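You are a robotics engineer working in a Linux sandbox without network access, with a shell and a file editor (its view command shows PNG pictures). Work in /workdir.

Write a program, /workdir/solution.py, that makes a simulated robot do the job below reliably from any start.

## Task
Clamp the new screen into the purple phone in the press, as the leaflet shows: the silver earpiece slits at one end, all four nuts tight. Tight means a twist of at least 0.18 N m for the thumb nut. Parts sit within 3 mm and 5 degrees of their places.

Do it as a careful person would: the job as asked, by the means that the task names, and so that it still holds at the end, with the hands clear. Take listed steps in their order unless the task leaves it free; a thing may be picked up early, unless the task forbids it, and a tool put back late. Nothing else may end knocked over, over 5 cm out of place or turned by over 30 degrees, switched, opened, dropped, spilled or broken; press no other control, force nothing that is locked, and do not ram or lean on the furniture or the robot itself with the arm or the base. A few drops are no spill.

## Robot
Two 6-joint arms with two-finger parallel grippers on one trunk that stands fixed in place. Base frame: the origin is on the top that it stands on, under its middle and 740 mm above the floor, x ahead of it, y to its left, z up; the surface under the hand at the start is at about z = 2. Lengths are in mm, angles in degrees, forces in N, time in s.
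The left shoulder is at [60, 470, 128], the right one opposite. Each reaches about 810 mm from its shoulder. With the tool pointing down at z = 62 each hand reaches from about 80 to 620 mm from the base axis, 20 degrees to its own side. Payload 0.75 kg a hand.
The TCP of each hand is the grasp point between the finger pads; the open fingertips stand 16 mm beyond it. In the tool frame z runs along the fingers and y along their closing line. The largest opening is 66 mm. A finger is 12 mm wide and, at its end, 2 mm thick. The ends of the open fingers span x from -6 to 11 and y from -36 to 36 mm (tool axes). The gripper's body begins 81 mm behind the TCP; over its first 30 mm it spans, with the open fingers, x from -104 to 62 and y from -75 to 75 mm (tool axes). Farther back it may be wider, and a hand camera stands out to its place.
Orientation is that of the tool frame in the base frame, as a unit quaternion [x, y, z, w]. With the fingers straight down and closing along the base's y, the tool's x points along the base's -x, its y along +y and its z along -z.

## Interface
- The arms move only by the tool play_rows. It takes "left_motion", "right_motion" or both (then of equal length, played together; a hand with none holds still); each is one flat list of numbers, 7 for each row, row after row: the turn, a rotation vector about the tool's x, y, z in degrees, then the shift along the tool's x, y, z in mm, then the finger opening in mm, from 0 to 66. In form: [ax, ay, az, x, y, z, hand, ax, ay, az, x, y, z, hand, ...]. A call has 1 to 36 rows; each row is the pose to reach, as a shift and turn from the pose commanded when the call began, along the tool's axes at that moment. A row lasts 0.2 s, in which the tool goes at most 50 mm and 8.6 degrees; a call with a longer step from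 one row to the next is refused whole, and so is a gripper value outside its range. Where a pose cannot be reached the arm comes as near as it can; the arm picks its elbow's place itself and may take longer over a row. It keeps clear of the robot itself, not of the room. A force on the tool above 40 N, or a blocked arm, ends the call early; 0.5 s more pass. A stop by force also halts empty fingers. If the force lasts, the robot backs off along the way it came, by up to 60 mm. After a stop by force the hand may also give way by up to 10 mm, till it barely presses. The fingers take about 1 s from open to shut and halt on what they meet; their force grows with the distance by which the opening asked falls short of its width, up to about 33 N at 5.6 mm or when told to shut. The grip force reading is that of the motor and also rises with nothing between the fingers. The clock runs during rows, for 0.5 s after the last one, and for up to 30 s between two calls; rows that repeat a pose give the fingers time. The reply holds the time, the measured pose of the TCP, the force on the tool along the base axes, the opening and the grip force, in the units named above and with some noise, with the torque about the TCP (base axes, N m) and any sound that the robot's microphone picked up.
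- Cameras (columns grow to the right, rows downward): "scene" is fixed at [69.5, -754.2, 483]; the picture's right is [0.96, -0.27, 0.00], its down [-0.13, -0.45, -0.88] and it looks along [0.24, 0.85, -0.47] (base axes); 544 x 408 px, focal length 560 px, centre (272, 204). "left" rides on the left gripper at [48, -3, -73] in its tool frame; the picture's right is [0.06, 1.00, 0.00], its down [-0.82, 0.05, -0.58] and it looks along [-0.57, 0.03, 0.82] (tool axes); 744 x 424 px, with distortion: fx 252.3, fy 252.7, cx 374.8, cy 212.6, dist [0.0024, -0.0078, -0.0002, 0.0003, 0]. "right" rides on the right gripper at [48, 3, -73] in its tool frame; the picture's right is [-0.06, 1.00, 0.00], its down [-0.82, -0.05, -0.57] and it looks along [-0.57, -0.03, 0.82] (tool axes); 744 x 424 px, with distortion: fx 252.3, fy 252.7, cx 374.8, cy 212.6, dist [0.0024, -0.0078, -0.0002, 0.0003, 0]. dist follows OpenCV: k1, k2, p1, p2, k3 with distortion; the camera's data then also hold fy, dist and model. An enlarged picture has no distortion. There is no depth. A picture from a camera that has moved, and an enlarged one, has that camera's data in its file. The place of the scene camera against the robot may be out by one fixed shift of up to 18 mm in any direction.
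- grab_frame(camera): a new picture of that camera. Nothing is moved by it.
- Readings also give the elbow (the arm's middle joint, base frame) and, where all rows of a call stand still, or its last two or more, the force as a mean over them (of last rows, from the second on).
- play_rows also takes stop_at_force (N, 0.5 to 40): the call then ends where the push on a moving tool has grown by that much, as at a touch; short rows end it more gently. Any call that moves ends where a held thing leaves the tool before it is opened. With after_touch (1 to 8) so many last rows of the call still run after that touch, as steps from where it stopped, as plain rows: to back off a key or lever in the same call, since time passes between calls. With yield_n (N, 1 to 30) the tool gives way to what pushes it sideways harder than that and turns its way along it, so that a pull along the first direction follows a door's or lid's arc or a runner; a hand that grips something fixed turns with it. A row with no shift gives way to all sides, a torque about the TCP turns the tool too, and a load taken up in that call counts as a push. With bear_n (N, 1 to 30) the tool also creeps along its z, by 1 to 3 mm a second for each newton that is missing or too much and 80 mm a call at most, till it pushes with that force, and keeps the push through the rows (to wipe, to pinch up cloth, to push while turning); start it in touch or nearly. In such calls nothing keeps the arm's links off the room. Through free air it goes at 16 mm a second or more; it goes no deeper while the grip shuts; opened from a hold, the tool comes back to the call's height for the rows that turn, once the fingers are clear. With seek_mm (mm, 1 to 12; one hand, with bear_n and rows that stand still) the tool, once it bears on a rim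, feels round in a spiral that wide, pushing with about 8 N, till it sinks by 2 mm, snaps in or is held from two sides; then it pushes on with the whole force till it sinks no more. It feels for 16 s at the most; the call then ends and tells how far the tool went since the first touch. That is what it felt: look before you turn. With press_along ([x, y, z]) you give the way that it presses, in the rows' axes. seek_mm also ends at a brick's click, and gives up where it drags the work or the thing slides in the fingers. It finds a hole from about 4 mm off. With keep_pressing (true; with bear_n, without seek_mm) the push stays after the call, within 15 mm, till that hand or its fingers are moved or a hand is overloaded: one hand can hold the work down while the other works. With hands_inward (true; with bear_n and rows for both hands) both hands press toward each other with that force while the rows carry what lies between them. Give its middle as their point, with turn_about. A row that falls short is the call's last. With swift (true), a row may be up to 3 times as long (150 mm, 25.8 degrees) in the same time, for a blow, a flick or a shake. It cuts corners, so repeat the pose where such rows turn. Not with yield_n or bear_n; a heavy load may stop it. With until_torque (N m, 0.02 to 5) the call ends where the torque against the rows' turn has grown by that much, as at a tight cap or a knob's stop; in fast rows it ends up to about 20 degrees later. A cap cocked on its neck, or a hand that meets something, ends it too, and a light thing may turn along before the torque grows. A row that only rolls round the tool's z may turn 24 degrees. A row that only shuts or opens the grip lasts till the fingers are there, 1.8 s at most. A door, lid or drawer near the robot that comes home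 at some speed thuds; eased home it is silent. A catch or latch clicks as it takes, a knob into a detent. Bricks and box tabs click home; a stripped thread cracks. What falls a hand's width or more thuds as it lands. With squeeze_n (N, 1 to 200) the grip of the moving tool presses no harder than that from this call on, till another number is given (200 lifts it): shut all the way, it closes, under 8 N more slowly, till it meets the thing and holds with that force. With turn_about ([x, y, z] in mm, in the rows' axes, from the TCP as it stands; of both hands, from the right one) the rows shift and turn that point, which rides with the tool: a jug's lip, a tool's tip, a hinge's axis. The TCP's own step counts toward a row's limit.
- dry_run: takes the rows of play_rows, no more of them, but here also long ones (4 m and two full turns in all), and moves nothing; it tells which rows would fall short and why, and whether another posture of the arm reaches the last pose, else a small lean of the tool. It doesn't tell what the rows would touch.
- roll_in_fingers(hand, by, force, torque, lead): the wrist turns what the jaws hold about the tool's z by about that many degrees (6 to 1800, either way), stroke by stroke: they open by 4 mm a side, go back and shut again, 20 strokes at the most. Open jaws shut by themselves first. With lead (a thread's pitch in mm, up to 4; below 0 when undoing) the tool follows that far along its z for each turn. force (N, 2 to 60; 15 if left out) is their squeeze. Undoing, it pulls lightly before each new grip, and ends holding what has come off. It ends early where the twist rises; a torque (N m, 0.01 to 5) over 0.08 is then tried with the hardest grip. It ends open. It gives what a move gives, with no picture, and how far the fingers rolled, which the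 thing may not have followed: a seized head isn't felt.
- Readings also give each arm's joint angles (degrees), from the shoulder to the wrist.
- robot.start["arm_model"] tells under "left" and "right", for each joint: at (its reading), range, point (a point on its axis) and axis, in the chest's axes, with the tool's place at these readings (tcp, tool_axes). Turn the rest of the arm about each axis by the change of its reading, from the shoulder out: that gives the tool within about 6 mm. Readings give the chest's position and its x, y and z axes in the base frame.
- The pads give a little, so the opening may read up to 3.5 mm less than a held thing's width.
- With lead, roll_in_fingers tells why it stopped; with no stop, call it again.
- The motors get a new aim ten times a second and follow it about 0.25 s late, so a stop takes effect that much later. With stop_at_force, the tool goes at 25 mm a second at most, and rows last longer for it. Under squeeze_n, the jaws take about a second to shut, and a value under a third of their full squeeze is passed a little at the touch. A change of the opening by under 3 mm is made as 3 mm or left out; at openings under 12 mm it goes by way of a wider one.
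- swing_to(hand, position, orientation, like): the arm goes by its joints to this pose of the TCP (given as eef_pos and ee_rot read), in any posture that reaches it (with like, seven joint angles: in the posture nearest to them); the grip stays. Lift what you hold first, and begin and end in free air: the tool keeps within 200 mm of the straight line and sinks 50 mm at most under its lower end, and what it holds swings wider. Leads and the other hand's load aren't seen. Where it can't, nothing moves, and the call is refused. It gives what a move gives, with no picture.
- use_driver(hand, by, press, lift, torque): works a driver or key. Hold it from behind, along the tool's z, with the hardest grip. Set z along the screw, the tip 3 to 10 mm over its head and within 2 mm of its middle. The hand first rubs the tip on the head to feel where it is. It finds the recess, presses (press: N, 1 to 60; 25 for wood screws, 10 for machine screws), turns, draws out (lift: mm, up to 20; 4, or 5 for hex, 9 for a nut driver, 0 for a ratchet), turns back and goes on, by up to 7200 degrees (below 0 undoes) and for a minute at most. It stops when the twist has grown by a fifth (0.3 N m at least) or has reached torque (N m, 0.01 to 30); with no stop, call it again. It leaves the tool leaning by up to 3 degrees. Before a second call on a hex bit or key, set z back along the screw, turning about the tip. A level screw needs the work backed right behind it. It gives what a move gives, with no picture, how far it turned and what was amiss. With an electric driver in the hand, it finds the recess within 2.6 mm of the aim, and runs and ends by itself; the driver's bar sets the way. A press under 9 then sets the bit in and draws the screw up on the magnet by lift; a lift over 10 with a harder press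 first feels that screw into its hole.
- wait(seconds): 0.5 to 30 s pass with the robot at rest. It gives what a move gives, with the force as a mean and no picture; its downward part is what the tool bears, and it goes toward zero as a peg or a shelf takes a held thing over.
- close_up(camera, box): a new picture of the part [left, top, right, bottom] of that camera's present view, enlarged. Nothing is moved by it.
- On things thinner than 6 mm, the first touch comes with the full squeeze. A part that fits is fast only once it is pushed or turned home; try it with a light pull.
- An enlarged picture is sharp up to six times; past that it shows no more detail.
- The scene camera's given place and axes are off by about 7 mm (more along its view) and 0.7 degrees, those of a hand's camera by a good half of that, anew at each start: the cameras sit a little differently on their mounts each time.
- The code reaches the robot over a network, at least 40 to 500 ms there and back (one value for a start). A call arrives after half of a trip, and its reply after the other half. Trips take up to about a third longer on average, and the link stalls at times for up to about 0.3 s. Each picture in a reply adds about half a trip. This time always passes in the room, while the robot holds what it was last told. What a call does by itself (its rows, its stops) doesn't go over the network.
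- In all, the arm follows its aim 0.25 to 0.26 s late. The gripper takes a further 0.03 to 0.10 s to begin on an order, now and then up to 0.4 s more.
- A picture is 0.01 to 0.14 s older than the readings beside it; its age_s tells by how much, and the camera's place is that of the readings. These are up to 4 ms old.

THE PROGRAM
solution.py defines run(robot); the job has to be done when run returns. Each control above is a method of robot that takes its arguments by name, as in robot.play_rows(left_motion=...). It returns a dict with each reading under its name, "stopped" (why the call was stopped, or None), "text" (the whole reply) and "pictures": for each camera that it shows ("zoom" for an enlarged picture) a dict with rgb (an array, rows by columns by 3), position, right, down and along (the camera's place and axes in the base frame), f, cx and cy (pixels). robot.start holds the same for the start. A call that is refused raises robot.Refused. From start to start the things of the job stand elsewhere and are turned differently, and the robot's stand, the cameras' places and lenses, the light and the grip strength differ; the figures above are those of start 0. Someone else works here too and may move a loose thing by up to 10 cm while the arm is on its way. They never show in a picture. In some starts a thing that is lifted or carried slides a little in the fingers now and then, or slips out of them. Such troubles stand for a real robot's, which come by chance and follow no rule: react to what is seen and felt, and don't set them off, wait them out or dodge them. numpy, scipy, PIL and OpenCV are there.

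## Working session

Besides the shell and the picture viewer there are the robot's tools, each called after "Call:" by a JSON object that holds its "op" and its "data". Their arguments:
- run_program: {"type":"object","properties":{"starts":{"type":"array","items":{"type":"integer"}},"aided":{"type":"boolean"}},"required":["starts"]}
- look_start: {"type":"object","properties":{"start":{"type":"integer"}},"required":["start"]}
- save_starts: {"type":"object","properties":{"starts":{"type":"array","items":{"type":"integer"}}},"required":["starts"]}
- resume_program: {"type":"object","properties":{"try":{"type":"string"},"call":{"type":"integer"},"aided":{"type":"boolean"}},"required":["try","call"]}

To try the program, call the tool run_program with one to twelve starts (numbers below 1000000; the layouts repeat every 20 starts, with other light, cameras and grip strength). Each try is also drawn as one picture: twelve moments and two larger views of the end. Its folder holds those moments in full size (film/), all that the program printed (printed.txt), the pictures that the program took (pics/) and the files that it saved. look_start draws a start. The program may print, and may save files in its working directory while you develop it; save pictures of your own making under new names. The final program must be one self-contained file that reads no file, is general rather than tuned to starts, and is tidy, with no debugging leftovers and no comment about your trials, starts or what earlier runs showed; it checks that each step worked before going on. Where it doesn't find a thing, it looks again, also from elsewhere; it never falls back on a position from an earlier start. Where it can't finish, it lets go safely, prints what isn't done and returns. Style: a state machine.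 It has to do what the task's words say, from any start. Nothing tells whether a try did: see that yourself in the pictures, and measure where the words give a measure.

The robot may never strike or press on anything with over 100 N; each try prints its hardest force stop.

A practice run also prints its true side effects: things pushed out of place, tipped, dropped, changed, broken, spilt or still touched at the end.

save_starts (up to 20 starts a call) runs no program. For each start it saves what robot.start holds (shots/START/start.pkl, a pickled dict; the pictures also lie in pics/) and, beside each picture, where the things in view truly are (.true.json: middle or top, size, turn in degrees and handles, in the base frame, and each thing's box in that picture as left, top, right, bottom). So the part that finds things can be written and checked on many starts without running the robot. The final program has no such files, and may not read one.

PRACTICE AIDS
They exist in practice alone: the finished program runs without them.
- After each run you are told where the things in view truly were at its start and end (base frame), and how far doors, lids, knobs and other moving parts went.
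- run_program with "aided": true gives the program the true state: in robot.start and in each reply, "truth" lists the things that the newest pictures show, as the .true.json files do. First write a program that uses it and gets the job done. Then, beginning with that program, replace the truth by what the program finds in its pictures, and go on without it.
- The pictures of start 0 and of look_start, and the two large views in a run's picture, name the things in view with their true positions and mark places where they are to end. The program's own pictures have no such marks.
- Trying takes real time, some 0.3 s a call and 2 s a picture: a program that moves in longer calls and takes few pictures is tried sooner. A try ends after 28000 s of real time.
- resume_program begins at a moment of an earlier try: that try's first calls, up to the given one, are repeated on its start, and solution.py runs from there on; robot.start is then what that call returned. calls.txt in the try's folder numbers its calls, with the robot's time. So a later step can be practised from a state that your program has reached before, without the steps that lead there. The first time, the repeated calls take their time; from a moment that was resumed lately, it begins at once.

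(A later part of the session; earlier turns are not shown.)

```bash
cd /workdir && cat src/b_shapes.py src/e_parts.py
```

```text
# ---------------------------------------------------------------------------------------------
# Shapes: the edges that a camera can see of a thing, and the solids that hide what lies behind
# ---------------------------------------------------------------------------------------------

UP = np.array([0.0, 0.0, 1.0])


def rounded(length, width, radius, centre=(0, 0), steps=4):
    """Outline of a rectangle with round corners, counter-clockwise."""
    corners = []
    for k, (sx, sy) in enumerate(((1, 1), (-1, 1), (-1, -1), (1, -1))):
        for angle in np.radians(90 * k + np.linspace(0, 90, steps + 1 if radius else 1)):
            corners.append((sx * (length / 2 - radius) + radius * np.cos(angle),
                            sy * (width / 2 - radius) + radius * np.sin(angle)))
    return np.array(corners) + centre


def polygon(radius, sides, centre=(0, 0)):
    """Outline of a regular polygon with a flat side facing x."""
    angles = (np.arange(sides) + 0.5) * 2 * np.pi / sides
    return radius * np.c_[np.cos(angles), np.sin(angles)] + centre


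class Shape:
    """Edge points, each with the normals of its two faces, and convex solids.

    tint, if given, tests the colours just inside and just outside the edges of the top face.
    """

    def __init__(self, middle=(0, 0, 0), tint=None):
        self.middle, self.tint = np.array(middle, float), tint
        self.points, self.tangents, self.faces = np.zeros((0, 3)), np.zeros((0, 3)), np.zeros((0, 2, 3))
        self.line, self.rim_only, self.group = np.zeros(0, bool), np.zeros(0, bool), np.zeros(0, 'U8')
        self.solids = []

    def edge(self, start, end, faces, spacing, group='', line=False, rim_only=False):
        start, end = np.array(start, float), np.array(end, float)
        count = max(1, int(np.linalg.norm(end - start) / spacing))
        shares = (np.arange(count) + 0.5) / count
        self.points = np.r_[self.points, start + shares[:, None] * (end - start)]
        self.tangents = np.r_[self.tangents, [unit(end - start)] * count]
        self.faces = np.r_[self.faces, [faces] * count]
        self.line = np.r_[self.line, [line] * count]
        self.rim_only = np.r_[self.rim_only, [rim_only] * count]
        self.group = np.r_[self.group, [group] * count]
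        return self

    def ring(self, outline, height, spacing, kind='top', group=''):
        """Edges round an outline: the 'top' or 'foot' of a prism, a 'mark' on a face or a drawn 'line'."""
        for a, b in zip(outline, np.roll(outline, -1, 0)):
            if np.linalg.norm(b - a) > 0.01:
                side = unit(np.array([b[1] - a[1], a[0] - b[0], 0]))
                faces = {'top': (UP, side), 'foot': (side, side)}.get(kind, (UP, UP))
                self.edge((*a, height), (*b, height), faces, spacing, group or kind, line=kind == 'line')
        return self

    def walls(self, outline, bottom, top, spacing, group='wall'):
        """The upright edges of a prism, which count where they are its outline in the picture."""
        sides = np.roll(outline, -1, 0) - outline
        normals = unit(np.c_[sides[:, 1], -sides[:, 0], 0 * sides[:, 0]])
        for corner, faces in zip(outline, zip(np.roll(normals, 1, 0), normals)):
            self.edge((*corner, bottom), (*corner, top), faces, spacing, group, rim_only=True)
        return self

    def solid(self, outline, bottom, top):
        sides = np.roll(outline, -1, 0) - outline
        normals = unit(np.c_[sides[:, 1], -sides[:, 0], 0 * sides[:, 0]])
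        offsets = (normals[:, :2] * outline).sum(1)
        self.solids.append((np.r_[normals, [UP, -UP]], np.r_[offsets, top, -bottom] - 0.05))
        return self

    def prism(self, outline, bottom, top, spacing):
        return self.ring(outline, top, spacing).ring(outline, bottom, spacing, 'foot').solid(outline, bottom, top)

    @property
    def radius(self):
        return np.linalg.norm(self.points - self.middle, axis=1).max()

    def visible_from(self, eye):
        facing = np.einsum('nfk,nk->nf', self.faces, unit(eye - self.points))
        seen = np.where(self.rim_only, facing[:, 0] * facing[:, 1] < 0, facing.max(1) > 0.08)
        seen[seen] = ~hidden(self.points[seen], eye, self.solids)
        return seen

    def solids_at(self, frame, margin=0.0):
        turned = [(normals @ frame[:3, :3].T, offsets) for normals, offsets in self.solids]
        return [(normals, offsets + normals @ frame[:3, 3] + margin) for normals, offsets in turned]


# ---------------------------------------------------------------------------------------------
# The press and the parts. The press's frame lies in the middle of its top face, y along its length.
# ---------------------------------------------------------------------------------------------

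PRESS_TOP, BOLT_TOP, THREAD_START, NUT_SEAT, PITCH = 18.0, 49.65, 46.6, 41.5, 1.0
CORNERS = ((1, 1), (-1, 1), (-1, -1), (1, -1))
BOLTS = [(46.0 * x, 32.0 * y) for x, y in CORNERS]
PEGS = [(37.8 * x, 70.8 * y) for x, y in CORNERS]
SLIT_AT = 53.9


def press_shape():
    shape = Shape().prism(rounded(129.5, 199.5, 5.3, steps=3), -15.5, -0.7, 6)
    shape.ring(rounded(59.67, 125.46, 6.3, steps=3), 0, 4, 'line')
    for bolt, peg in zip(BOLTS, PEGS):
        shape.ring(polygon(2.08, 10, bolt), BOLT_TOP, 2, 'mark', 'bolt').solid(polygon(2.9, 8, bolt), 0, 48)
        shape.walls(polygon(3.02, 24, bolt), 35, 47.3, 3, 'bolt').ring(rounded(3.73, 3.73, 0, peg), 8.7, 1.5, 'mark', 'peg')
    return shape


def stop_shape():
    outline = np.array([(7.0, 7), (-20, 7), (-20, -7), (-7, -7), (-7, -20), (7, -20)])
    shape = Shape((-6.5, -6.5, 11)).ring(outline, 11, 1.5).ring(outline, 0, 3, 'foot')
    shape.ring(rounded(6.63, 6.63, 0), 11, 1.5, 'mark')
    return shape.solid(rounded(27, 14, 0, (-6.5, 0)), 0, 11).solid(rounded(14, 27, 0, (0, -6.5)), 0, 11)


def purple_edge(inside, outside):
    return inside @ (0.5, -1, 0.5) > np.maximum(outside @ (0.5, -1, 0.5), 0) + 3


def slab_shape(length, width, height, radius, colour):
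    outline = rounded(length, width, radius)
    return Shape((0, 0, height), lambda inside, outside: colour(inside)).ring(outline, height, 3).solid(outline, 0, height - 0.1)


def phone_shape():
    outline = rounded(126.65, 60.35, 7.8)
    shape = Shape((0, 0, 6.6), purple_edge).ring(outline, 6.6, 3).solid(outline, 0, 4.8)
    shape.ring(rounded(65.46, 43.3, 2, (-6.95, 0), 1), 5.27, 3, 'mark')
    shape.ring(rounded(10.7, 25.5, 0.5, (53.1, 0), 1), 5, 3, 'mark')
    return shape.ring(rounded(4.3, 17.8, 1.9, (53.7, 0), 2), 5, 2, 'mark', 'slit')


def screen_shape():
    return slab_shape(122, 56.26, 2.95, 5.8, dark).ring(rounded(4.2, 18.4, 2, (SLIT_AT, 0), 2), 2.95, 2, 'mark', 'slit')


def plate_shape():
    outline, knob = rounded(120, 116, 0), polygon(16, 24)
    shape = Shape((0, 0, 10)).ring(outline, 10, 5).ring(outline, 0, 5, 'foot')
    for x, y in BOLTS:
        shape.ring(polygon(4.2, 12, (y, x)), 10, 3, 'mark')
    return shape.ring(knob, 33.5, 4).ring(knob, 19, 4, 'foot').solid(knob, 19, 33.5)


def ring_shape(radius, sides, bottom, top, hole):
    outline = polygon(radius, sides)
    shape = Shape((0, 0, top)).prism(outline, bottom, top, 1.3).walls(outline, bottom + 1, top - 1, 2)
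    return shape.ring(polygon(hole, 20), top, 2, 'mark')


def yellow(view):
    red, green, blue = cv2.split(view)
    return (blue < 0.5 * red) & (green > 0.55 * red) & (red > 60)


def red(view):
    return (view[..., 0] > 1.8 * view[..., 1]) & (view[..., 0] > 50)


def blue(view):
    return (view[..., 2] > 1.6 * view[..., 0]) & (view[..., 2] > 60)


def dark(view):
    return view.max(2) < 100


def pierced(view):
    """Small dark spots in something white."""
    filled = cv2.morphologyEx(view[..., 2], cv2.MORPH_CLOSE, np.ones((7, 7), np.uint8))
    return (filled > 135) & (view[..., 2] < 0.62 * filled)


class Kind:
    """One kind of part: how it looks, how it is held and where it goes.

    sign: (test of the colour, height, least and most area) of the patch by which it is spotted.
    period: the turn after which it fits its place again.
    holds: (x, y, yaw) of the grips; tips: how far over its underside the fingertips go.
    places: its poses in the press; entry: how far over its place it meets what guides it.
    floor: how far over its place the fingertips have to stay; from there it drops in.
    """

    def __init__(self, name, shape, sign, period, holds, width, tips, places, entry, squeeze=20, lean=20, floor=0):
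        self.name, self.shape, self.sign, self.period = name, shape, sign, period
        self.width, self.tips, self.places, self.entry, self.squeeze = width, tips, places, entry, squeeze
        self.height, self.floor = shape.points[:, 2].max(), floor
        self.grips = [(hand_down((x, y, tips + 0.12 * max(abs(tilt) - 4, 0)), yaw, tilt) @ flat(x=-3), abs(tilt))
                      for x, y, yaw in holds for tilt in (0, 4, -4, 10, -10, 20, -20, 30, -30) if abs(tilt) <= lean]

    def turned(self, frame, yaw):
        """The frame turned about the middle of the shape."""
        return frame @ flat(*self.shape.middle, yaw) @ flat(*-self.shape.middle)

    def box(self, frame, margin):
        """The corners of a box round the part."""
        low, high = self.shape.points.min(0), self.shape.points.max(0)
        return apply(frame, list(itertools.product(*zip(low - (margin, margin, 0), high + (margin, margin, 0)))))

    def misplacement(self, frame, goal):
        """How far a pose is off a goal: sideways, in height, in tilt and in turn."""
        gap = inverse(goal) @ frame
        turn = abs(wrapped(yaw_of(gap), self.period)) * (self.period > 90)
        return np.array([np.linalg.norm(gap[:2, 3]), gap[2, 3], tilt_of(gap), turn])

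    def fills(self, width):
        """Whether shut fingers with this opening can have the part between them."""
        return self.width - 5 < width < self.width + 2.2


ACROSS = [(0, 0, 0), (0, 0, 180)]
ALL_ROUND = [(0, 0, yaw) for yaw in range(0, 360, 30)]
STOP = Kind('corner stop', stop_shape(), (yellow, 11, 200, 2200), 360,
            [(0, -6.5, 0), (0, -6.5, 180), (-6.5, 0, 90), (-6.5, 0, 270)], 27, 3.0,
            [flat(*peg, 0, 90 * k) for k, peg in enumerate(PEGS)], 9.0, lean=30)
BASE_PAD = Kind('base pad', slab_shape(124.7, 58.85, 4.3, 6.8, red), (red, 10, 4500, 12000), 180,
                ACROSS, 59, 1.2, [flat(yaw=-90)], 11.0, squeeze=14, lean=10)
PHONE = Kind('phone', phone_shape(), (dark, 8, 1700, 4200), 360,
             ACROSS, 60, 1.8, [flat(z=5, yaw=-90)], 6.0, lean=10)
SCREEN = Kind('screen', screen_shape(), (dark, 10, 3500, 11000), 360,
              ACROSS, 56.5, 0.6, [flat(z=10.5, yaw=-90)], 2.5, squeeze=14, lean=4, floor=2.5)
TOP_PAD = Kind('top pad', slab_shape(120.3, 56, 6.9, 6.8, blue), (blue, 10, 4500, 12000), 180,
               ACROSS, 56, 2.0, [flat(z=13.5, yaw=-90)], 4.5, squeeze=14)
PLATE = Kind('pressure plate', plate_shape(), (dark, 32, 550, 1900), 180,
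             ALL_ROUND, 32, 20.0, [flat(z=20.3, yaw=-90)], BOLT_TOP - 20.3, squeeze=30)
SPACER = Kind('spacer', ring_shape(9, 20, 0, 10, 3.64), (pierced, 12, 8, 110), 30,
              ALL_ROUND, 18, 2.0, [flat(*bolt, 31.5) for bolt in BOLTS], BOLT_TOP - 31.5, floor=4.5)
NUT = Kind('thumb nut', ring_shape(13, 12, 4, 14, 3.35), STOP.sign, 30,
           ALL_ROUND, 25, 2.5, [flat(*bolt, THREAD_START) for bolt in BOLTS], BOLT_TOP - THREAD_START)
LEAFLET_ORDER = (STOP, BASE_PAD, PHONE, SCREEN, TOP_PAD, PLATE, SPACER, NUT)
PRESS = press_shape()
RIM = Shape((0, 0, 8)).ring(rounded(123.9, 58.36, 6.8), 8, 3, 'line')
SLIT = Shape((SLIT_AT, 0, 8.45)).ring(rounded(4.2, 18.4, 2, (SLIT_AT, 0), 2), 8.45, 1.5, 'mark')


class Part:
    """A part that has been found. Once it is in the press, its frame is kept in the press's frame."""

    def __init__(self, kind, frame):
        self.kind, self.frame, self.place = kind, frame, None
        self.tries, self.inspected = 0, False

    @property
    def stance(self):
        """The pose that grips refer to: level, unless the part clearly leans on something."""
        return self.frame if np.radians(tilt_of(self.frame)) * self.kind.shape.radius > 3 else levelled(self.frame)

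    def frame_in(self, press):
        return self.frame if self.place is None else press @ self.frame

    def covers(self, spot, press, margin):
        local, points = apply(inverse(self.frame_in(press)), spot)[:2], self.kind.shape.points[:, :2]
        return ((local > points.min(0) - margin) & (local < points.max(0) + margin)).all()


def slit_shows(shot, shape, frame):
    """1 if the bright earpiece slit shows where a pose has it, -1 if it does not, 0 if that end is hidden."""
    level = shape.points[shape.group == 'slit'][0, 2]
    spots = apply(frame, [(SLIT_AT + 1.5 * x, y, level) for x in range(-5, 6) for y in (-5, 0, 5)])
    grey = shot.colours(shot.pixels(spots)).reshape(11, 9).mean(1)
    if (grey[3:-3] - np.maximum(grey[:-6], grey[6:])).max() > 60:
        return 1
    return -int(shot.shows(spots[9:-9]).all())


def locate(shot, kind, guess, radius, turn, spread=(4, 4, 6, 4, 4, 4)):
    """Finds a part within radius and turn of a guess. Returns the best fit, which may be a poor one."""
    shape, small = kind.shape, kind.shape.radius < 30
    step = 6 if small else 3
    reach = min(turn, kind.period / 2)
    guesses = [kind.turned(guess, yaw) for yaw in step * np.arange(-(reach // step), reach // step + 1)]
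    matches = match(shot, shape, guesses, radius, 0.6 if small else 1.2)
    starts = [frame for _, frame in matches[:3]] + [guess]
    best = max((Fit([shot], shape, start, spread) for start in starts), key=lambda fit: fit.merit)
    if 'slit' in shape.group:
        other = kind.turned(best.frame, 180)
        if slit_shows(shot, shape, other) > slit_shows(shot, shape, best.frame):
            return Fit([shot], shape, other, spread)
    return best


def locate_press(shot, guess):
    """The best fit of the press near a guess whose height is well known."""
    starts = (guess, match(shot, PRESS, [guess], 10, 1.0)[0][1])
    fits = [Fit([shot], PRESS, guess, (0.4, 0.4, 0.6, 3, 3, 2), start, reaches)
            for start in starts for reaches in ((3, 2, 2), (8, 4, 2))]
    return max(fits, key=lambda fit: fit.count - 5 * (fit.frame[2, 3] - guess[2, 3]) ** 2)


def search_press(shot, guess, radius, turn, rise, accept):
    """The first accepted fit of the press within radius, turn and rise of a guess, or None."""
    guesses = [guess @ flat(z=z, yaw=yaw) for z in range(-rise, rise + 1, 12) for yaw in range(-turn, turn + 1, 4)]
    fits = (Fit([shot], PRESS, start, (4, 4, 4, 20, 20, 20), reaches=(10, 6, 4, 2))
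            for _, start in match(shot, PRESS, guesses, radius, 3)[:10])
    return next(filter(accept, fits), None)


def screen_seated(shot, phone):
    """Whether the phone's rim shows all along the screen, with the screen's slit at its place within it."""
    rim = Fit([shot], RIM, phone, (0.3, 0.3, 1, 2, 2, 0.5), reaches=(10, 6, 4, 2))
    slit = Fit([shot], SLIT, rim.frame, (0.01, 0.01, 0.01, 3, 3, 0.01))
    offset = (inverse(rim.frame) @ slit.frame)[:2, 3]
    return rim.quality > 0.75 and slit.quality > 0.7 and (np.abs(offset) < (1.4, 0.9)).all()
```

```bash
cd /workdir && cat src/f_bench.py src/g_plan.py; cat dev/t_nut.py; cat dev/data.py; cat dev/wrap.py
```

```text
# ---------------------------------------------------------------------------------------------
# The bench: what stands where, and which poses of the hands are free
# ---------------------------------------------------------------------------------------------

# The work station, from the table top under the middle of the press.
MAT_LOW, MAT_HIGH, MAT_COLOUR = np.array([-89, -310]), np.array([221, 310]), np.array([160, 150, 127])
LEAFLET = np.array([(238, -212, 0), (238, 222, 0), (391, 222, 275), (391, -212, 275)], float)
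BOTTLES = (((63, -392), 24, 100), ((7, -452), 20, 70), ((-27, -395), 20, 50))
SIDE_WALL, RISER_TOP = 590.0, 9.0

TRAVEL_HEIGHT = 115.0


def column(centre, radii, heights, lean=0.0):
    """Points on a round column, which may lean toward x by so many mm for each mm of its height."""
    rings = [np.c_[polygon(np.interp(z, heights, radii), 32, centre), np.full(32, z)] + (lean * z, 0, 0)
             for z in np.arange(heights[0], heights[-1] + 1, 10)]
    return np.concatenate(rings)


def hand_boxes(gap):
    """Boxes (low, high) round one half of a hand, in x, distance from the middle and height over the tips."""
    levels = (0, 5, 10, 16, 24, 34, 46, 70, 97)
    boxes = [((min(-6, -1 - 0.364 * top), gap / 2 - 3, bottom),
              (max(11, 9.2 + 0.183 * top), gap / 2 + 2.5 + 0.474 * top * (1.35 if top > 50 else 1), top))
             for bottom, top in zip(levels, levels[1:])]
    boxes += [((20, 0, 65), (78, 35, 135)), ((-108, 0, 97), (62, 75, 140)), ((-60, 0, 140), (60, 60, 250))]
    return np.array(boxes, float).transpose(1, 0, 2)


def clearance(hand, gap, points):
    """How near the hand comes to the points that are higher than its fingertips."""
    points = points[(points[:, 2] > hand[2, 3] + 1) & (np.abs(points[:, :2] - hand[:2, 3]) < 190).all(1)]
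    local = apply(inverse(hand), points) * (1, 1, -1)
    local[:, 1] = np.abs(local[:, 1])
    low, high = hand_boxes(gap)
    outside = np.maximum(low - local[:, None], local[:, None] - high).clip(0)
    return np.sqrt((outside ** 2).sum(2).min(initial=1e4))


class Bench:
    """The press, the parts found so far and the furniture round them."""

    def __init__(self, arms, press):
        self.arms, self.parts, self.risers, self.mishaps = arms, [], [], []
        self.disturbed = False
        self.set_station(press)

    def set_station(self, press):
        self.press, self.origin = press, press[:3, 3] * (1, 1, 0)

    def nearer_arm(self, spot):
        return min(self.arms, key=lambda arm: np.linalg.norm(arm.shoulder[:2] - spot[:2]))

    def loose(self, kind):
        return [part for part in self.parts if part.kind is kind and part.place is None]

    def open_places(self, kind):
        taken = [part.place for part in self.parts if part.kind is kind]
        return [place for place in range(len(kind.places)) if place not in taken]

    def place_for(self, kind, place):
        """Where a part belongs in the press's frame; the screen follows the phone as that lies."""
        if kind is SCREEN:
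            phone = next(part for part in self.parts if part.kind is PHONE)
            return phone.frame @ inverse(PHONE.places[0]) @ kind.places[place]
        return kind.places[place]

    def place_near(self, part):
        """The open place at which a loose part lies more or less, or None."""
        for place in self.open_places(part.kind):
            if part.kind.misplacement(part.frame, self.press @ self.place_for(part.kind, place))[0] < 10:
                return place
        return None

    def missing(self, *kinds):
        return any(len(self.loose(kind)) < len(self.open_places(kind)) for kind in kinds)

    # Room for the hands

    def obstacles(self, without=None):
        across, up = np.meshgrid(np.linspace(0, 1, 44), np.linspace(0, 1, 30))
        leaflet = LEAFLET[0] + np.outer(across, LEAFLET[1] - LEAFLET[0]) + np.outer(up, LEAFLET[3] - LEAFLET[0])
        points = [leaflet + self.origin, apply(self.press, PRESS.points)]
        points += [column((0, 0), (48, 48), (0, 50)), column((28, 0), (38, 28, 28), (60, 120, 400), lean=-0.5)]
        points += [column(centre, (radius, radius), (0, top)) + self.origin for centre, radius, top in BOTTLES]
        points += [column(arm.shoulder[:2], (110, 110, 78, 78), (0, 15, 80, 200)) for arm in self.arms]
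        points += [apply(part.frame_in(self.press), part.kind.shape.points) for part in self.parts if part is not without]
        return np.concatenate(points + self.risers)

    def allows(self, arm, hand):
        """Whether the arm reaches the pose with its elbow clear of the side wall."""
        q = arm.joints_for(hand)
        corner = arm.shoulder + rz(q[0]) @ ry(q[1]) @ (0, 0, UPPER_ARM[2])
        return arm.reaches(hand) and corner[1] + 55 < self.origin[1] + SIDE_WALL

    def nearest_allowed(self, arm, hand):
        """The pose itself, or else the nearest one on the line to the shoulder that is allowed."""
        outward = unit((hand[:3, 3] - arm.shoulder) * (1, 1, 0))
        for shift in (0, -4, -8, -15, 15, -25, 30, -40, 60, -60, 90, -90, 120, -130):
            if self.allows(arm, flat(*(shift * outward)) @ hand):
                return flat(*(shift * outward)) @ hand
        raise Setback(f'the {arm.name} arm has no way over a place')

    def travel(self, arm, hand):
        """Takes the hand up, over everything on the bench, and down to a pose."""
        obstacles = self.obstacles()
        for height in (TRAVEL_HEIGHT, 160, 220, 290):
            ends = [self.nearest_allowed(arm, raised(end, max(height - end[2, 3], 0))) for end in (arm.hand, hand)]
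            first, last = (arm.joints_for(end) for end in ends)
            way = np.linspace(first, last, 3 + int(np.abs(last - first).max() / 6))
            if all(clearance(arm.hand_at(q), WIDEST, obstacles) > 10 for q in way[1:-1]):
                break
        arm.follow(arm.straight(arm.hand, ends[0], 25) + list(way[1:]) + arm.straight(ends[1], hand, 25))

    def resting_pose(self, arm):
        return hand_down(arm.shoulder + (300, 0, 110), 0)

    def park(self, arm):
        if np.linalg.norm(gap_between(arm.hand, self.resting_pose(arm))[3:]) > 50:
            self.travel(arm, self.resting_pose(arm))

    def take_over(self, arm):
        """Gets the other arm out of this one's way."""
        for other in self.arms:
            if other is not arm:
                self.park(other)

    # Looking

    def solids(self, without=None, margin=0.0):
        """The solids of the parts, which hide other things."""
        return [solid for part in self.parts if part is not without
                for solid in part.kind.shape.solids_at(part.frame_in(self.press), margin)]

    def balance(self, arm, shots):
        """Sets a camera's colours so that the mat looks as it should."""
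        spots = np.array([(x, y, 2) for x in range(MAT_LOW[0] + 9, MAT_HIGH[0], 12)
                          for y in range(MAT_LOW[1] + 9, MAT_HIGH[1], 12) if abs(x) > 80 or abs(y) > 115]) + self.origin
        colours = np.concatenate([shot.colours(shot.pixels(spots))[shot.shows(spots)] for shot in shots])
        arm.gain = arm.gain * MAT_COLOUR / np.median(colours, 0)

    def spots(self, shot, sign):
        """The middles of the patches in a shot that have a part's colour and size."""
        test, height, least, most = sign
        grain, half, middle = 1.5, 280, self.origin + (66, 0, height)
        view, known = shot.from_above(middle, half, grain)
        y, x = (np.indices(known.shape) - half) * grain + middle[1::-1, None, None]
        known &= np.hypot(x - shot.eye[0], y - shot.eye[1]) < 1.3 * shot.eye[2]
        known &= (np.abs(x - middle[0]) < 270) & (y > middle[1] - 385) & (np.hypot(x, y) > 70)
        for arm in self.arms:
            known &= np.hypot(x - arm.shoulder[0], y - arm.shoulder[1]) > 112
        known = known.astype(np.uint8)
        for cover in [LEAFLET + self.origin] + [apply(self.press, PRESS.points[PRESS.group != 'bolt'])] * (test is dark):
            cells = (shot.on_level(shot.pixels(cover), height)[:, :2] - middle[:2]) / grain + half
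            cv2.fillConvexPoly(known, cv2.convexHull(cells.clip(-2e4, 2e4).astype(np.int32)), 0)
        brush = cv2.getStructuringElement(cv2.MORPH_ELLIPSE, (1 + 2 * int(0.2 * np.sqrt(least) / grain),) * 2)
        patches = cv2.morphologyEx(test(view) & known, cv2.MORPH_OPEN, brush)
        _, _, sizes, centres = cv2.connectedComponentsWithStats(patches)
        return [middle + (*(centre - half) * grain, 0) for size, centre in zip(sizes[1:, 4], centres[1:])
                if least < size * grain ** 2 < most]

    def look_over(self, spot, turn=0):
        """Adds the parts that the nearer arm sees from over a spot, looking outward but for the given turn."""
        arm = self.nearer_arm(spot)
        away = spot[:2] - arm.shoulder[:2]
        hand = hand_down((*spot[:2], 230), np.degrees(np.arctan2(away[1], away[0])) + turn) @ flat(x=40)
        self.take_over(arm)
        arm.opening = 14
        self.travel(arm, self.nearest_allowed(arm, hand))
        overview = arm.shoot()
        for kinds in ((BASE_PAD,), (TOP_PAD,), (PHONE,), (SCREEN,), (PLATE,), (STOP, NUT), (SPACER,)):
            for patch in self.spots(overview, kinds[0].sign) if self.missing(*kinds) else ():
                known = [part for part in self.parts if part.kind in kinds or not self.disturbed]
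                if not any(part.covers(patch, self.press, 4) for part in known):
                    self.identify(arm, kinds, patch, 8 + 0.3 * kinds[0].shape.radius)

    def identify(self, arm, kinds, spot, radius):
        """Looks closely round a spot, and adds the part that lies there if it is of one of the kinds.

        Once things have been disturbed, a part may also lie or lean on the press or on another part.
        """
        reach = kinds[0].shape.radius * (1 + 0.2 * self.disturbed) + radius
        shot = arm.shoot(spot + reach * np.array(list(itertools.product((-1, 1), (-1, 1), (0,)))))
        shot.solids = PRESS.solids_at(self.press)
        by_press = (np.abs(apply(inverse(self.press), spot)[:2]) < np.array([65, 100]) + reach).all()
        levels = range(3, 74 if by_press else 14, 10) if self.disturbed else (3,)
        found = []
        for kind, level in itertools.product(kinds, levels):
            middle = shot.on_level(shot.pixels(spot), level + kind.shape.middle[2])[0]
            fit = locate(shot, kind, flat(*(middle - kind.shape.middle)), radius, 180)
            whole = shot.shows(apply(fit.frame, kind.shape.points)).mean() > 0.75
            known = any(part.kind is kind and part.covers(apply(fit.frame, kind.shape.middle), self.press, -3)
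                        for part in self.parts)
            if whole and not known and fit.quality > 0.62 and tilt_of(fit.frame) < 25 and -9 < fit.frame[2, 3] - level < 13:
                found.append((fit.quality, kind, fit.frame))
        if found:
            _, kind, frame = max(found, key=lambda entry: entry[0])
            self.parts.append(Part(kind, frame))
            if kind in (BASE_PAD, SCREEN) and 5 < frame[2, 3] < 14:
                riser = [(x, y, 0) for x in range(-60, 61, 6) for y in range(-24, 25, 6)]
                self.risers.append(apply(flat(*frame[:2, 3], RISER_TOP, yaw_of(frame)), riser))
# ---------------------------------------------------------------------------------------------
# Choosing the next move
# ---------------------------------------------------------------------------------------------

FINGER_ROOM = 12.0


class Carry:
    """One trip of a part: with which arm and grip, and to which place of the press or spot of the table.

    grip is the hand's pose in the part's frame; goal is the part's pose in the press's frame.
    """

    def __init__(self, cost, arm=None, part=None, grip=None, goal=None, place=None):
        self.cost, self.arm, self.part, self.grip, self.goal, self.place = cost, arm, part, grip, goal, place
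        self.tries = 0


class Planner:
    """Finds the easiest trip for one part, by way of a free spot where one grip will not do."""

    def __init__(self, bench, part):
        self.bench, self.part, self.kind = bench, part, part.kind
        self.obstacles, self.strains = bench.obstacles(without=part), {}

    def strain(self, arm, hand, rise):
        """How awkward it is to take the pose from so much higher; infinite where it cannot be done."""
        key = (arm.name, rise, *np.round(hand[:3], 2).flat)
        if key not in self.strains:
            self.strains[key] = np.inf
            if tilt_of(hand) > 147 and self.bench.allows(arm, raised(hand, rise)) and self.bench.allows(arm, hand):
                room = clearance(hand, min(self.kind.width + FINGER_ROOM, WIDEST), self.obstacles)
                q = arm.joints_for(raised(hand, rise))
                mishaps = sum(np.linalg.norm(gap_between(hand, other) * (2, 2, 1, 1, 1, 0.3)) < 20
                              for other in self.bench.mishaps)
                if room > 0.5:
                    self.strains[key] = (1.5 * max(5 - room, 0) + 0.3 * max(38 - q[2], 0) + 0.3 * max(q[2] - 140, 0)
                                         + 0.4 * max(abs(q[5]) - 150, 0) + 0.005 * abs(q[5]) + 1.5 * mishaps)
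        return self.strains[key]

    def carry(self, start, goals):
        """The easiest trip from a pose to one of the goals, each given as (place or None, pose in the press)."""
        best, press = Carry(np.inf), self.bench.press
        for arm, (grip, lean) in itertools.product(self.bench.arms, self.kind.grips):
            taking = 0.2 * lean + self.strain(arm, start @ grip, 15)
            for (place, goal), turn in itertools.product(goals, range(0, 360, self.kind.period)):
                if taking >= best.cost:
                    break
                if place is None or not (self.kind is NUT and lean):
                    hand = press @ goal @ flat(yaw=turn) @ grip
                    looking_away = (hand[:2, 0] @ (press[:2, 3] - hand[:2, 3])) / 50 * (place is not None)
                    cost = taking + self.strain(arm, hand, self.kind.entry + 8) + 2 + looking_away
                    if cost < best.cost:
                        best = Carry(cost, arm, self.part, grip, goal @ flat(yaw=turn), place)
        return best

    def free_spots(self):
        """Level spots with room round them, those nearest to both arms first."""
        size, origin = self.kind.shape.radius, self.bench.origin
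        low = self.obstacles[self.obstacles[:, 2] < 80, :2]
        spots = []
        for spot in itertools.product(range(-180, 200, 20), range(-280, 281, 20)):
            inside = min(*(spot - MAT_LOW), *(MAT_HIGH - spot))
            on_press = (np.abs(spot) < (75, 110)).all()
            on_part = any(part.covers(origin + (*spot, 0), self.bench.press, 0) for part in self.bench.parts)
            room = np.linalg.norm(low - origin[:2] - spot, axis=1).min()
            if abs(inside) > size + 3 and room > size + 14 and not on_press and not on_part and origin[0] + spot[0] > 70:
                spots.append(origin + (*spot, 2.0 * (inside > 0)))
        return sorted(spots, key=lambda spot: max(np.linalg.norm(spot - arm.shoulder) for arm in self.bench.arms))

    def direct(self):
        return self.carry(self.part.stance, self.places())

    def places(self):
        return [(place, self.bench.place_for(self.kind, place)) for place in self.bench.open_places(self.kind)]

    def by_way_of_table(self):
        best, tried = Carry(np.inf), 0
        for spot, yaw in itertools.product(self.free_spots(), range(0, self.kind.period, 30)):
            frame = self.kind.turned(flat(*(spot - self.kind.shape.middle * (1, 1, 0))), yaw)
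            first = self.carry(self.part.stance, [(None, inverse(self.bench.press) @ frame)])
            if first.cost < best.cost:
                first.cost += self.carry(frame, self.places()).cost
                best = min(best, first, key=lambda carry: carry.cost)
            tried += np.isfinite(best.cost)
            if tried > 60:
                break
        return best


def next_carry(bench, kind):
    """The easiest trip that brings some part of a kind nearer to its place, or None."""
    planners = [Planner(bench, part) for part in bench.loose(kind)]
    best = min((planner.direct() for planner in planners), key=lambda carry: carry.cost, default=Carry(np.inf))
    for planner in planners:
        if best.cost > 16:
            detour = planner.by_way_of_table()
            detour.cost += 4
            best = min(best, detour, key=lambda carry: carry.cost)
    return best if np.isfinite(best.cost) else None
import sys,re,glob
for r in sys.argv[1:]:
    L=open(glob.glob(f'/workdir/runs/{r}*')[0]+'/notes.txt').read().splitlines(); print('==',r); out=''
    for l in L:
        if 'STATE tighten' in l: out+='\n T'+l.split()[0]+' '
        m=re.search(r'NUT (\d) height (\S+) .* strokes (\d+)',l)
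        if m: out+=f' | n{m[1]} h{m[2]}'
        m=re.search(r'roll \[(\S+?)\.? .*until_torque.* q5 (\S+) (\S+) lag (\S+) at .* T \[.*, (\S+)\] F \[(.*)\] w (\S+) ?(.*)',l)
        if m: out+=f" {float(m[3])-float(m[2]):.0f}° T{m[5]}"+('' if not m[8] else 'L' if 'left the' in m[8] else 'S')
        if 'Setback' in l and 'hold' in l: out+=' X'
    print(out[:int(2600)])
from lib import *
import io
def loadrun(run):
    run=glob.glob(f'/workdir/runs/{run}*')[0]; D=pickle.load(open(run+'/dev.pkl','rb')); D['dir']=run
    D['files']=sorted(glob.glob(f"{run}/pics/*.png"),key=lambda f:int(os.path.basename(f).split('_')[0]))[-len(D['shots']):]
    st=sorted(D['cps'],key=lambda k:k[0])
    for r,f in zip(D['shots'],D['files']):
        r['file']=f; r['state']=[k for k in st if k[0]<r['call']][-1] if any(k[0]<r['call'] for k in st) else (0,'none')
    return D
def getshot(rec):
    f=rec['file']; p=json.load(open(f.rsplit('.',1)[0]+'.json')); p['rgb']=cv2.imread(f)[:,:,::-1].copy()
    s=Shot(p,rec['gain'],rec['camera']); s.masked=cv2.imdecode(rec['mask'],0); s.solids=rec.get('solids',[]); return s
KINDS={k.name:k for k in LEAFLET_ORDER}
class Up(pickle.Unpickler):
    def persistent_load(s,p): return None if p=='robot' else globals()[p[6:]] if p.startswith('class:') else KINDS[p[5:]]
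def job_at(D,key): return Up(io.BytesIO(D['cps'][key])).load()
def best(rec,name):
    f=[f for f in rec['fits'] if f[0]==name]
    return max(f,key=lambda f:f[2]*f[3]) if f else None

# ======================================================================= DEV WRAPPER
import pickle, io, time, base64, zlib, traceback, sys
np.set_printoptions(precision=2, suppress=True, linewidth=220)
class Dev:
    calls = 0; log = []; lines = []; shots = []; robot = None; t = 0; cps = {}; truth = {}; job = None
def note(*a): Dev.lines.append(f'[{Dev.calls} {Dev.t:.0f}] ' + ' '.join(str(x) for x in a))
_print = print
def print(*a): note('PRINT', *a); _print(f'[{Dev.calls}]', *a)
class Proxy:
    def __init__(s, robot): s._r = robot; s.start = robot.start; s.Refused = robot.Refused
    def __getattr__(s, name):
        f = getattr(s._r, name)
        def g(**kw):
            try: r = f(**kw)
            except s.Refused as e: note('REFUSED', name, e); raise
            Dev.calls += 1; Dev.t = r.get('t', Dev.t) or Dev.t
            odd = {k: v for k, v in r.items() if not k.startswith(('left_', 'right_', 'chest', 'text', 'pictures', 'truth')) and k not in ('t', 'taken') and v is not None and 'joints allow' not in k and 'cx and cy' not in k}
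            if odd: note('ODD', name, odd)
            Dev.log.append((Dev.calls, name, kw, {k: v for k, v in r.items() if k not in ('pictures',)}))
            return r
        return g
def shape_name(shape): return next((k.name for k in LEAFLET_ORDER if k.shape is shape), 'press' if shape is PRESS else 'other')
class Pk(pickle.Pickler):
    def persistent_id(s, o):
        if isinstance(o, Proxy): return 'robot'
        if isinstance(o, Kind): return 'kind:' + o.name
        if isinstance(o, type) and o.__module__ == Job.__module__: return 'class:' + o.__name__
class Up(pickle.Unpickler):
    def persistent_load(s, p):
        return Dev.robot if p == 'robot' else globals()[p[6:]] if p.startswith('class:') else next(k for k in LEAFLET_ORDER if k.name == p[5:])
def freeze(o):
    b = io.BytesIO(); Pk(b).dump(o); return b.getvalue()
def patch(cls, name, after=None, before=None):
    f = getattr(cls, name)
    def g(self, *a, **k):
        st = before(self, *a, **k) if before else None
        r = f(self, *a, **k)
        if after: after(self, r, st, *a, **k)
        return r
    g.__name__ = name; setattr(cls, name, g)
def _shot(arm, shot, st, *a, **k):
    shot.rec = dict(call=Dev.calls, arm=arm.name, gain=arm.gain.copy(), camera=shot.camera, hand=arm.hand, q=arm.q, mask=cv2.imencode('.png', shot.masked)[1], fits=[]); Dev.shots.append(shot.rec)
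def _fit(fit, r, st, shots, shape, guess, spread, *a, **k):
    for s in shots:
        if hasattr(s, 'rec'): s.rec['camera'] = s.camera; s.rec['solids'] = s.solids; s.rec['fits'].append((shape_name(shape), fit.frame, fit.quality, fit.count, guess, spread))
    if shape is PRESS and sys._getframe(2).f_code.co_name == '<genexpr>': note('  press', f'q{fit.quality:.2f} n{fit.count}', gap_between(fit.frame, Dev.job.bench.press), 'sd', fit.spread)
_locate = locate
def locate(shot, kind, guess, *a, **k):
    fit = _locate(shot, kind, guess, *a, **k); note('  locate', kind.name, f'q{fit.quality:.2f} n{fit.count}', fit.frame[:3, 3], 'gap', gap_between(fit.frame, guess), f'tilt {tilt_of(fit.frame):.1f}'); return fit
_lp = locate_press
def locate_press(shot, guess):
    fit = _lp(shot, guess); note('  press', f'q{fit.quality:.2f} n{fit.count}', gap_between(fit.frame, guess), 'sd', fit.spread[3:]); return fit
def _follow(arm, r, q0, path, *a, **k):
    last = Dev.log[-1][3]
    note('  move', arm.name[0], len(path), 'to', arm.hand[:3, 3].round(1), 'dq', (path[-1] - q0).round(1), 'miss', gap_between(arm.hand, arm.hand_at(path[-1])), 'F', last[arm.name + '_force'], 'w', arm.width)
    Dev.log[-1][3]['follow'] = dict(arm=arm.name, q0=q0, path=np.array(path), q=arm.q, bias=arm.bias.copy(), a=a, k=k)
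patch(Arm, 'shoot', _shot); patch(Fit, '__init__', _fit); patch(Arm, 'follow', _follow, lambda arm, *a, **k: arm.q.copy())
def _hover(arm, r, c0, hand, *a, **k):
    note('  hover', Dev.calls - c0, 'miss', gap_between(arm.hand, hand), 'trim', arm.trim + arm.bias, 'F', Dev.log[-1][3][arm.name + '_force'])
    Dev.log[-1][3]['hover'] = dict(arm=arm.name, hand=hand, aim=arm.aim, q=arm.q, ways=np.sign(arm.joints_for(hand) - arm.joints_for(raised(hand, 6)) + 0.03 * SIDEWAYS)[[5, 1, 2, 3, 4, 5]])
patch(Arm, 'hover', _hover, lambda arm, *a, **k: Dev.calls)
patch(Arm, 'sink', lambda arm, r, st, hand, *a, **k: note('  sink z', round(hand[2, 3], 1), 'miss', gap_between(arm.hand, hand), 'F', Dev.log[-1][3][arm.name + '_force'], 'w', arm.width))
patch(Arm, 'wiggle', lambda arm, r, st, *a, **k: note('  wiggle', a, 'moved', gap_between(arm.hand, st), 'F', Dev.log[-1][3][arm.name + '_force']), lambda arm, *a, **k: arm.hand)
patch(Arm, 'roll', lambda arm, r, st, *a, **k: note('  roll', np.round(a), k, 'q5', st[5].round(), arm.q[5].round(1), 'lag', None if arm.aim is None else (arm.aim - arm.q)[5].round(2), 'at', arm.hand[:3, 3].round(1), 'T', Dev.log[-1][3][arm.name + '_wrist_torque'], 'F', Dev.log[-1][3][arm.name + '_force'], 'w', arm.width, r or ''), lambda arm, *a, **k: arm.q)
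patch(Arm, 'set_fingers', lambda arm, r, st, *a, **k: note('  fingers', a, k, 'w', arm.width, 'grip', Dev.log[-1][3][arm.name + '_grasp_force']))
_mis = Kind.misplacement
def _misplacement(kind, frame, goal):
    r = _mis(kind, frame, goal)
    if sys._getframe(1).f_code.co_name in ('inspect', 'insert'): note('  MIS', sys._getframe(1).f_code.co_name, kind.name, r, gap_between(frame, goal)[3:])
    return r
Kind.misplacement = _misplacement
_seated = screen_seated
def screen_seated(shot, phone):
    r = _seated(shot, phone); shot.rec['phone'] = phone; note('  SEATED', r); return r
def _reach(job, r, st, place):
    arm = job.carry.arm; note('  NUT', place, 'height', None if r is None else round(r, 2), 'press', job.bench.press[:2, 3], 'strokes', job.strokes, 'round', job.rounds)
    if st > 14 and r is not None and job.rounds:
        shot = arm.shoot(); shot.solids = job.bench.solids(margin=1); fit = locate_press(shot, job.bench.press); note('  PRESS', f'q{fit.quality:.2f} n{fit.count}', gap_between(fit.frame, job.bench.press))
patch(Job, 'reach_nut', _reach, lambda job, place: 99)
def _state(name):
    def before(job):
        c = job.carry
        note('STATE', name, *((c.part.kind.name, c.arm.name, 'place', c.place, f'cost {c.cost:.1f}', 'lean', round(180 - tilt_of(c.grip)), 'hand yaw', round(yaw_of(job.bench.press @ c.goal @ c.grip @ pose(ry(180), (0, 0, 0))))) if name == 'approach' else ()))
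        Dev.cps[(Dev.calls, name)] = freeze(job)
        if STOP_AT and STOP_AT(job, name): raise KeyboardInterrupt
    patch(Job, name, None, before)
STOP_AT = None; RESUME = []; EXPERIMENT = None
#SETTINGS
import inspect as _i
for _n in 'prepare measure_arms survey choose approach grasp bring align insert release inspect recover finish seek run_down tighten put_down'.split():
    if hasattr(Job, _n): _state(_n)
def run(robot):
    Dev.robot = Proxy(robot); t0 = time.time()
    try:
        if RESUME:
            st = robot.start; here = np.r_[st['left_eef_pos'], st['right_eef_pos'], st['t']] if 'left_eef_pos' in st else None
            Dev.calls, name, blob, _ = min(RESUME, key=lambda e: 0 if here is None else np.abs(here - e[3]).sum()); Dev.job = job = Up(io.BytesIO(zlib.decompress(base64.b64decode(blob)))).load()
            EXPERIMENT(job) if EXPERIMENT else job.run(getattr(job, name))
        else:
            Dev.job = job = Job(Dev.robot); job.run()
    except KeyboardInterrupt: pass
    except Exception: print(traceback.format_exc())
    finally:
        Dev.cps[(Dev.calls, 'end')] = freeze(Dev.job)
        _print('calls', Dev.calls, 'sim', round(Dev.t), 'real', round(time.time() - t0), 'cpu', round(time.process_time()))
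        open('notes.txt', 'w').write('\n'.join(Dev.lines) + '\n')
        pickle.dump(dict(log=Dev.log, shots=Dev.shots, cps=Dev.cps), open('dev.pkl', 'wb'))
```

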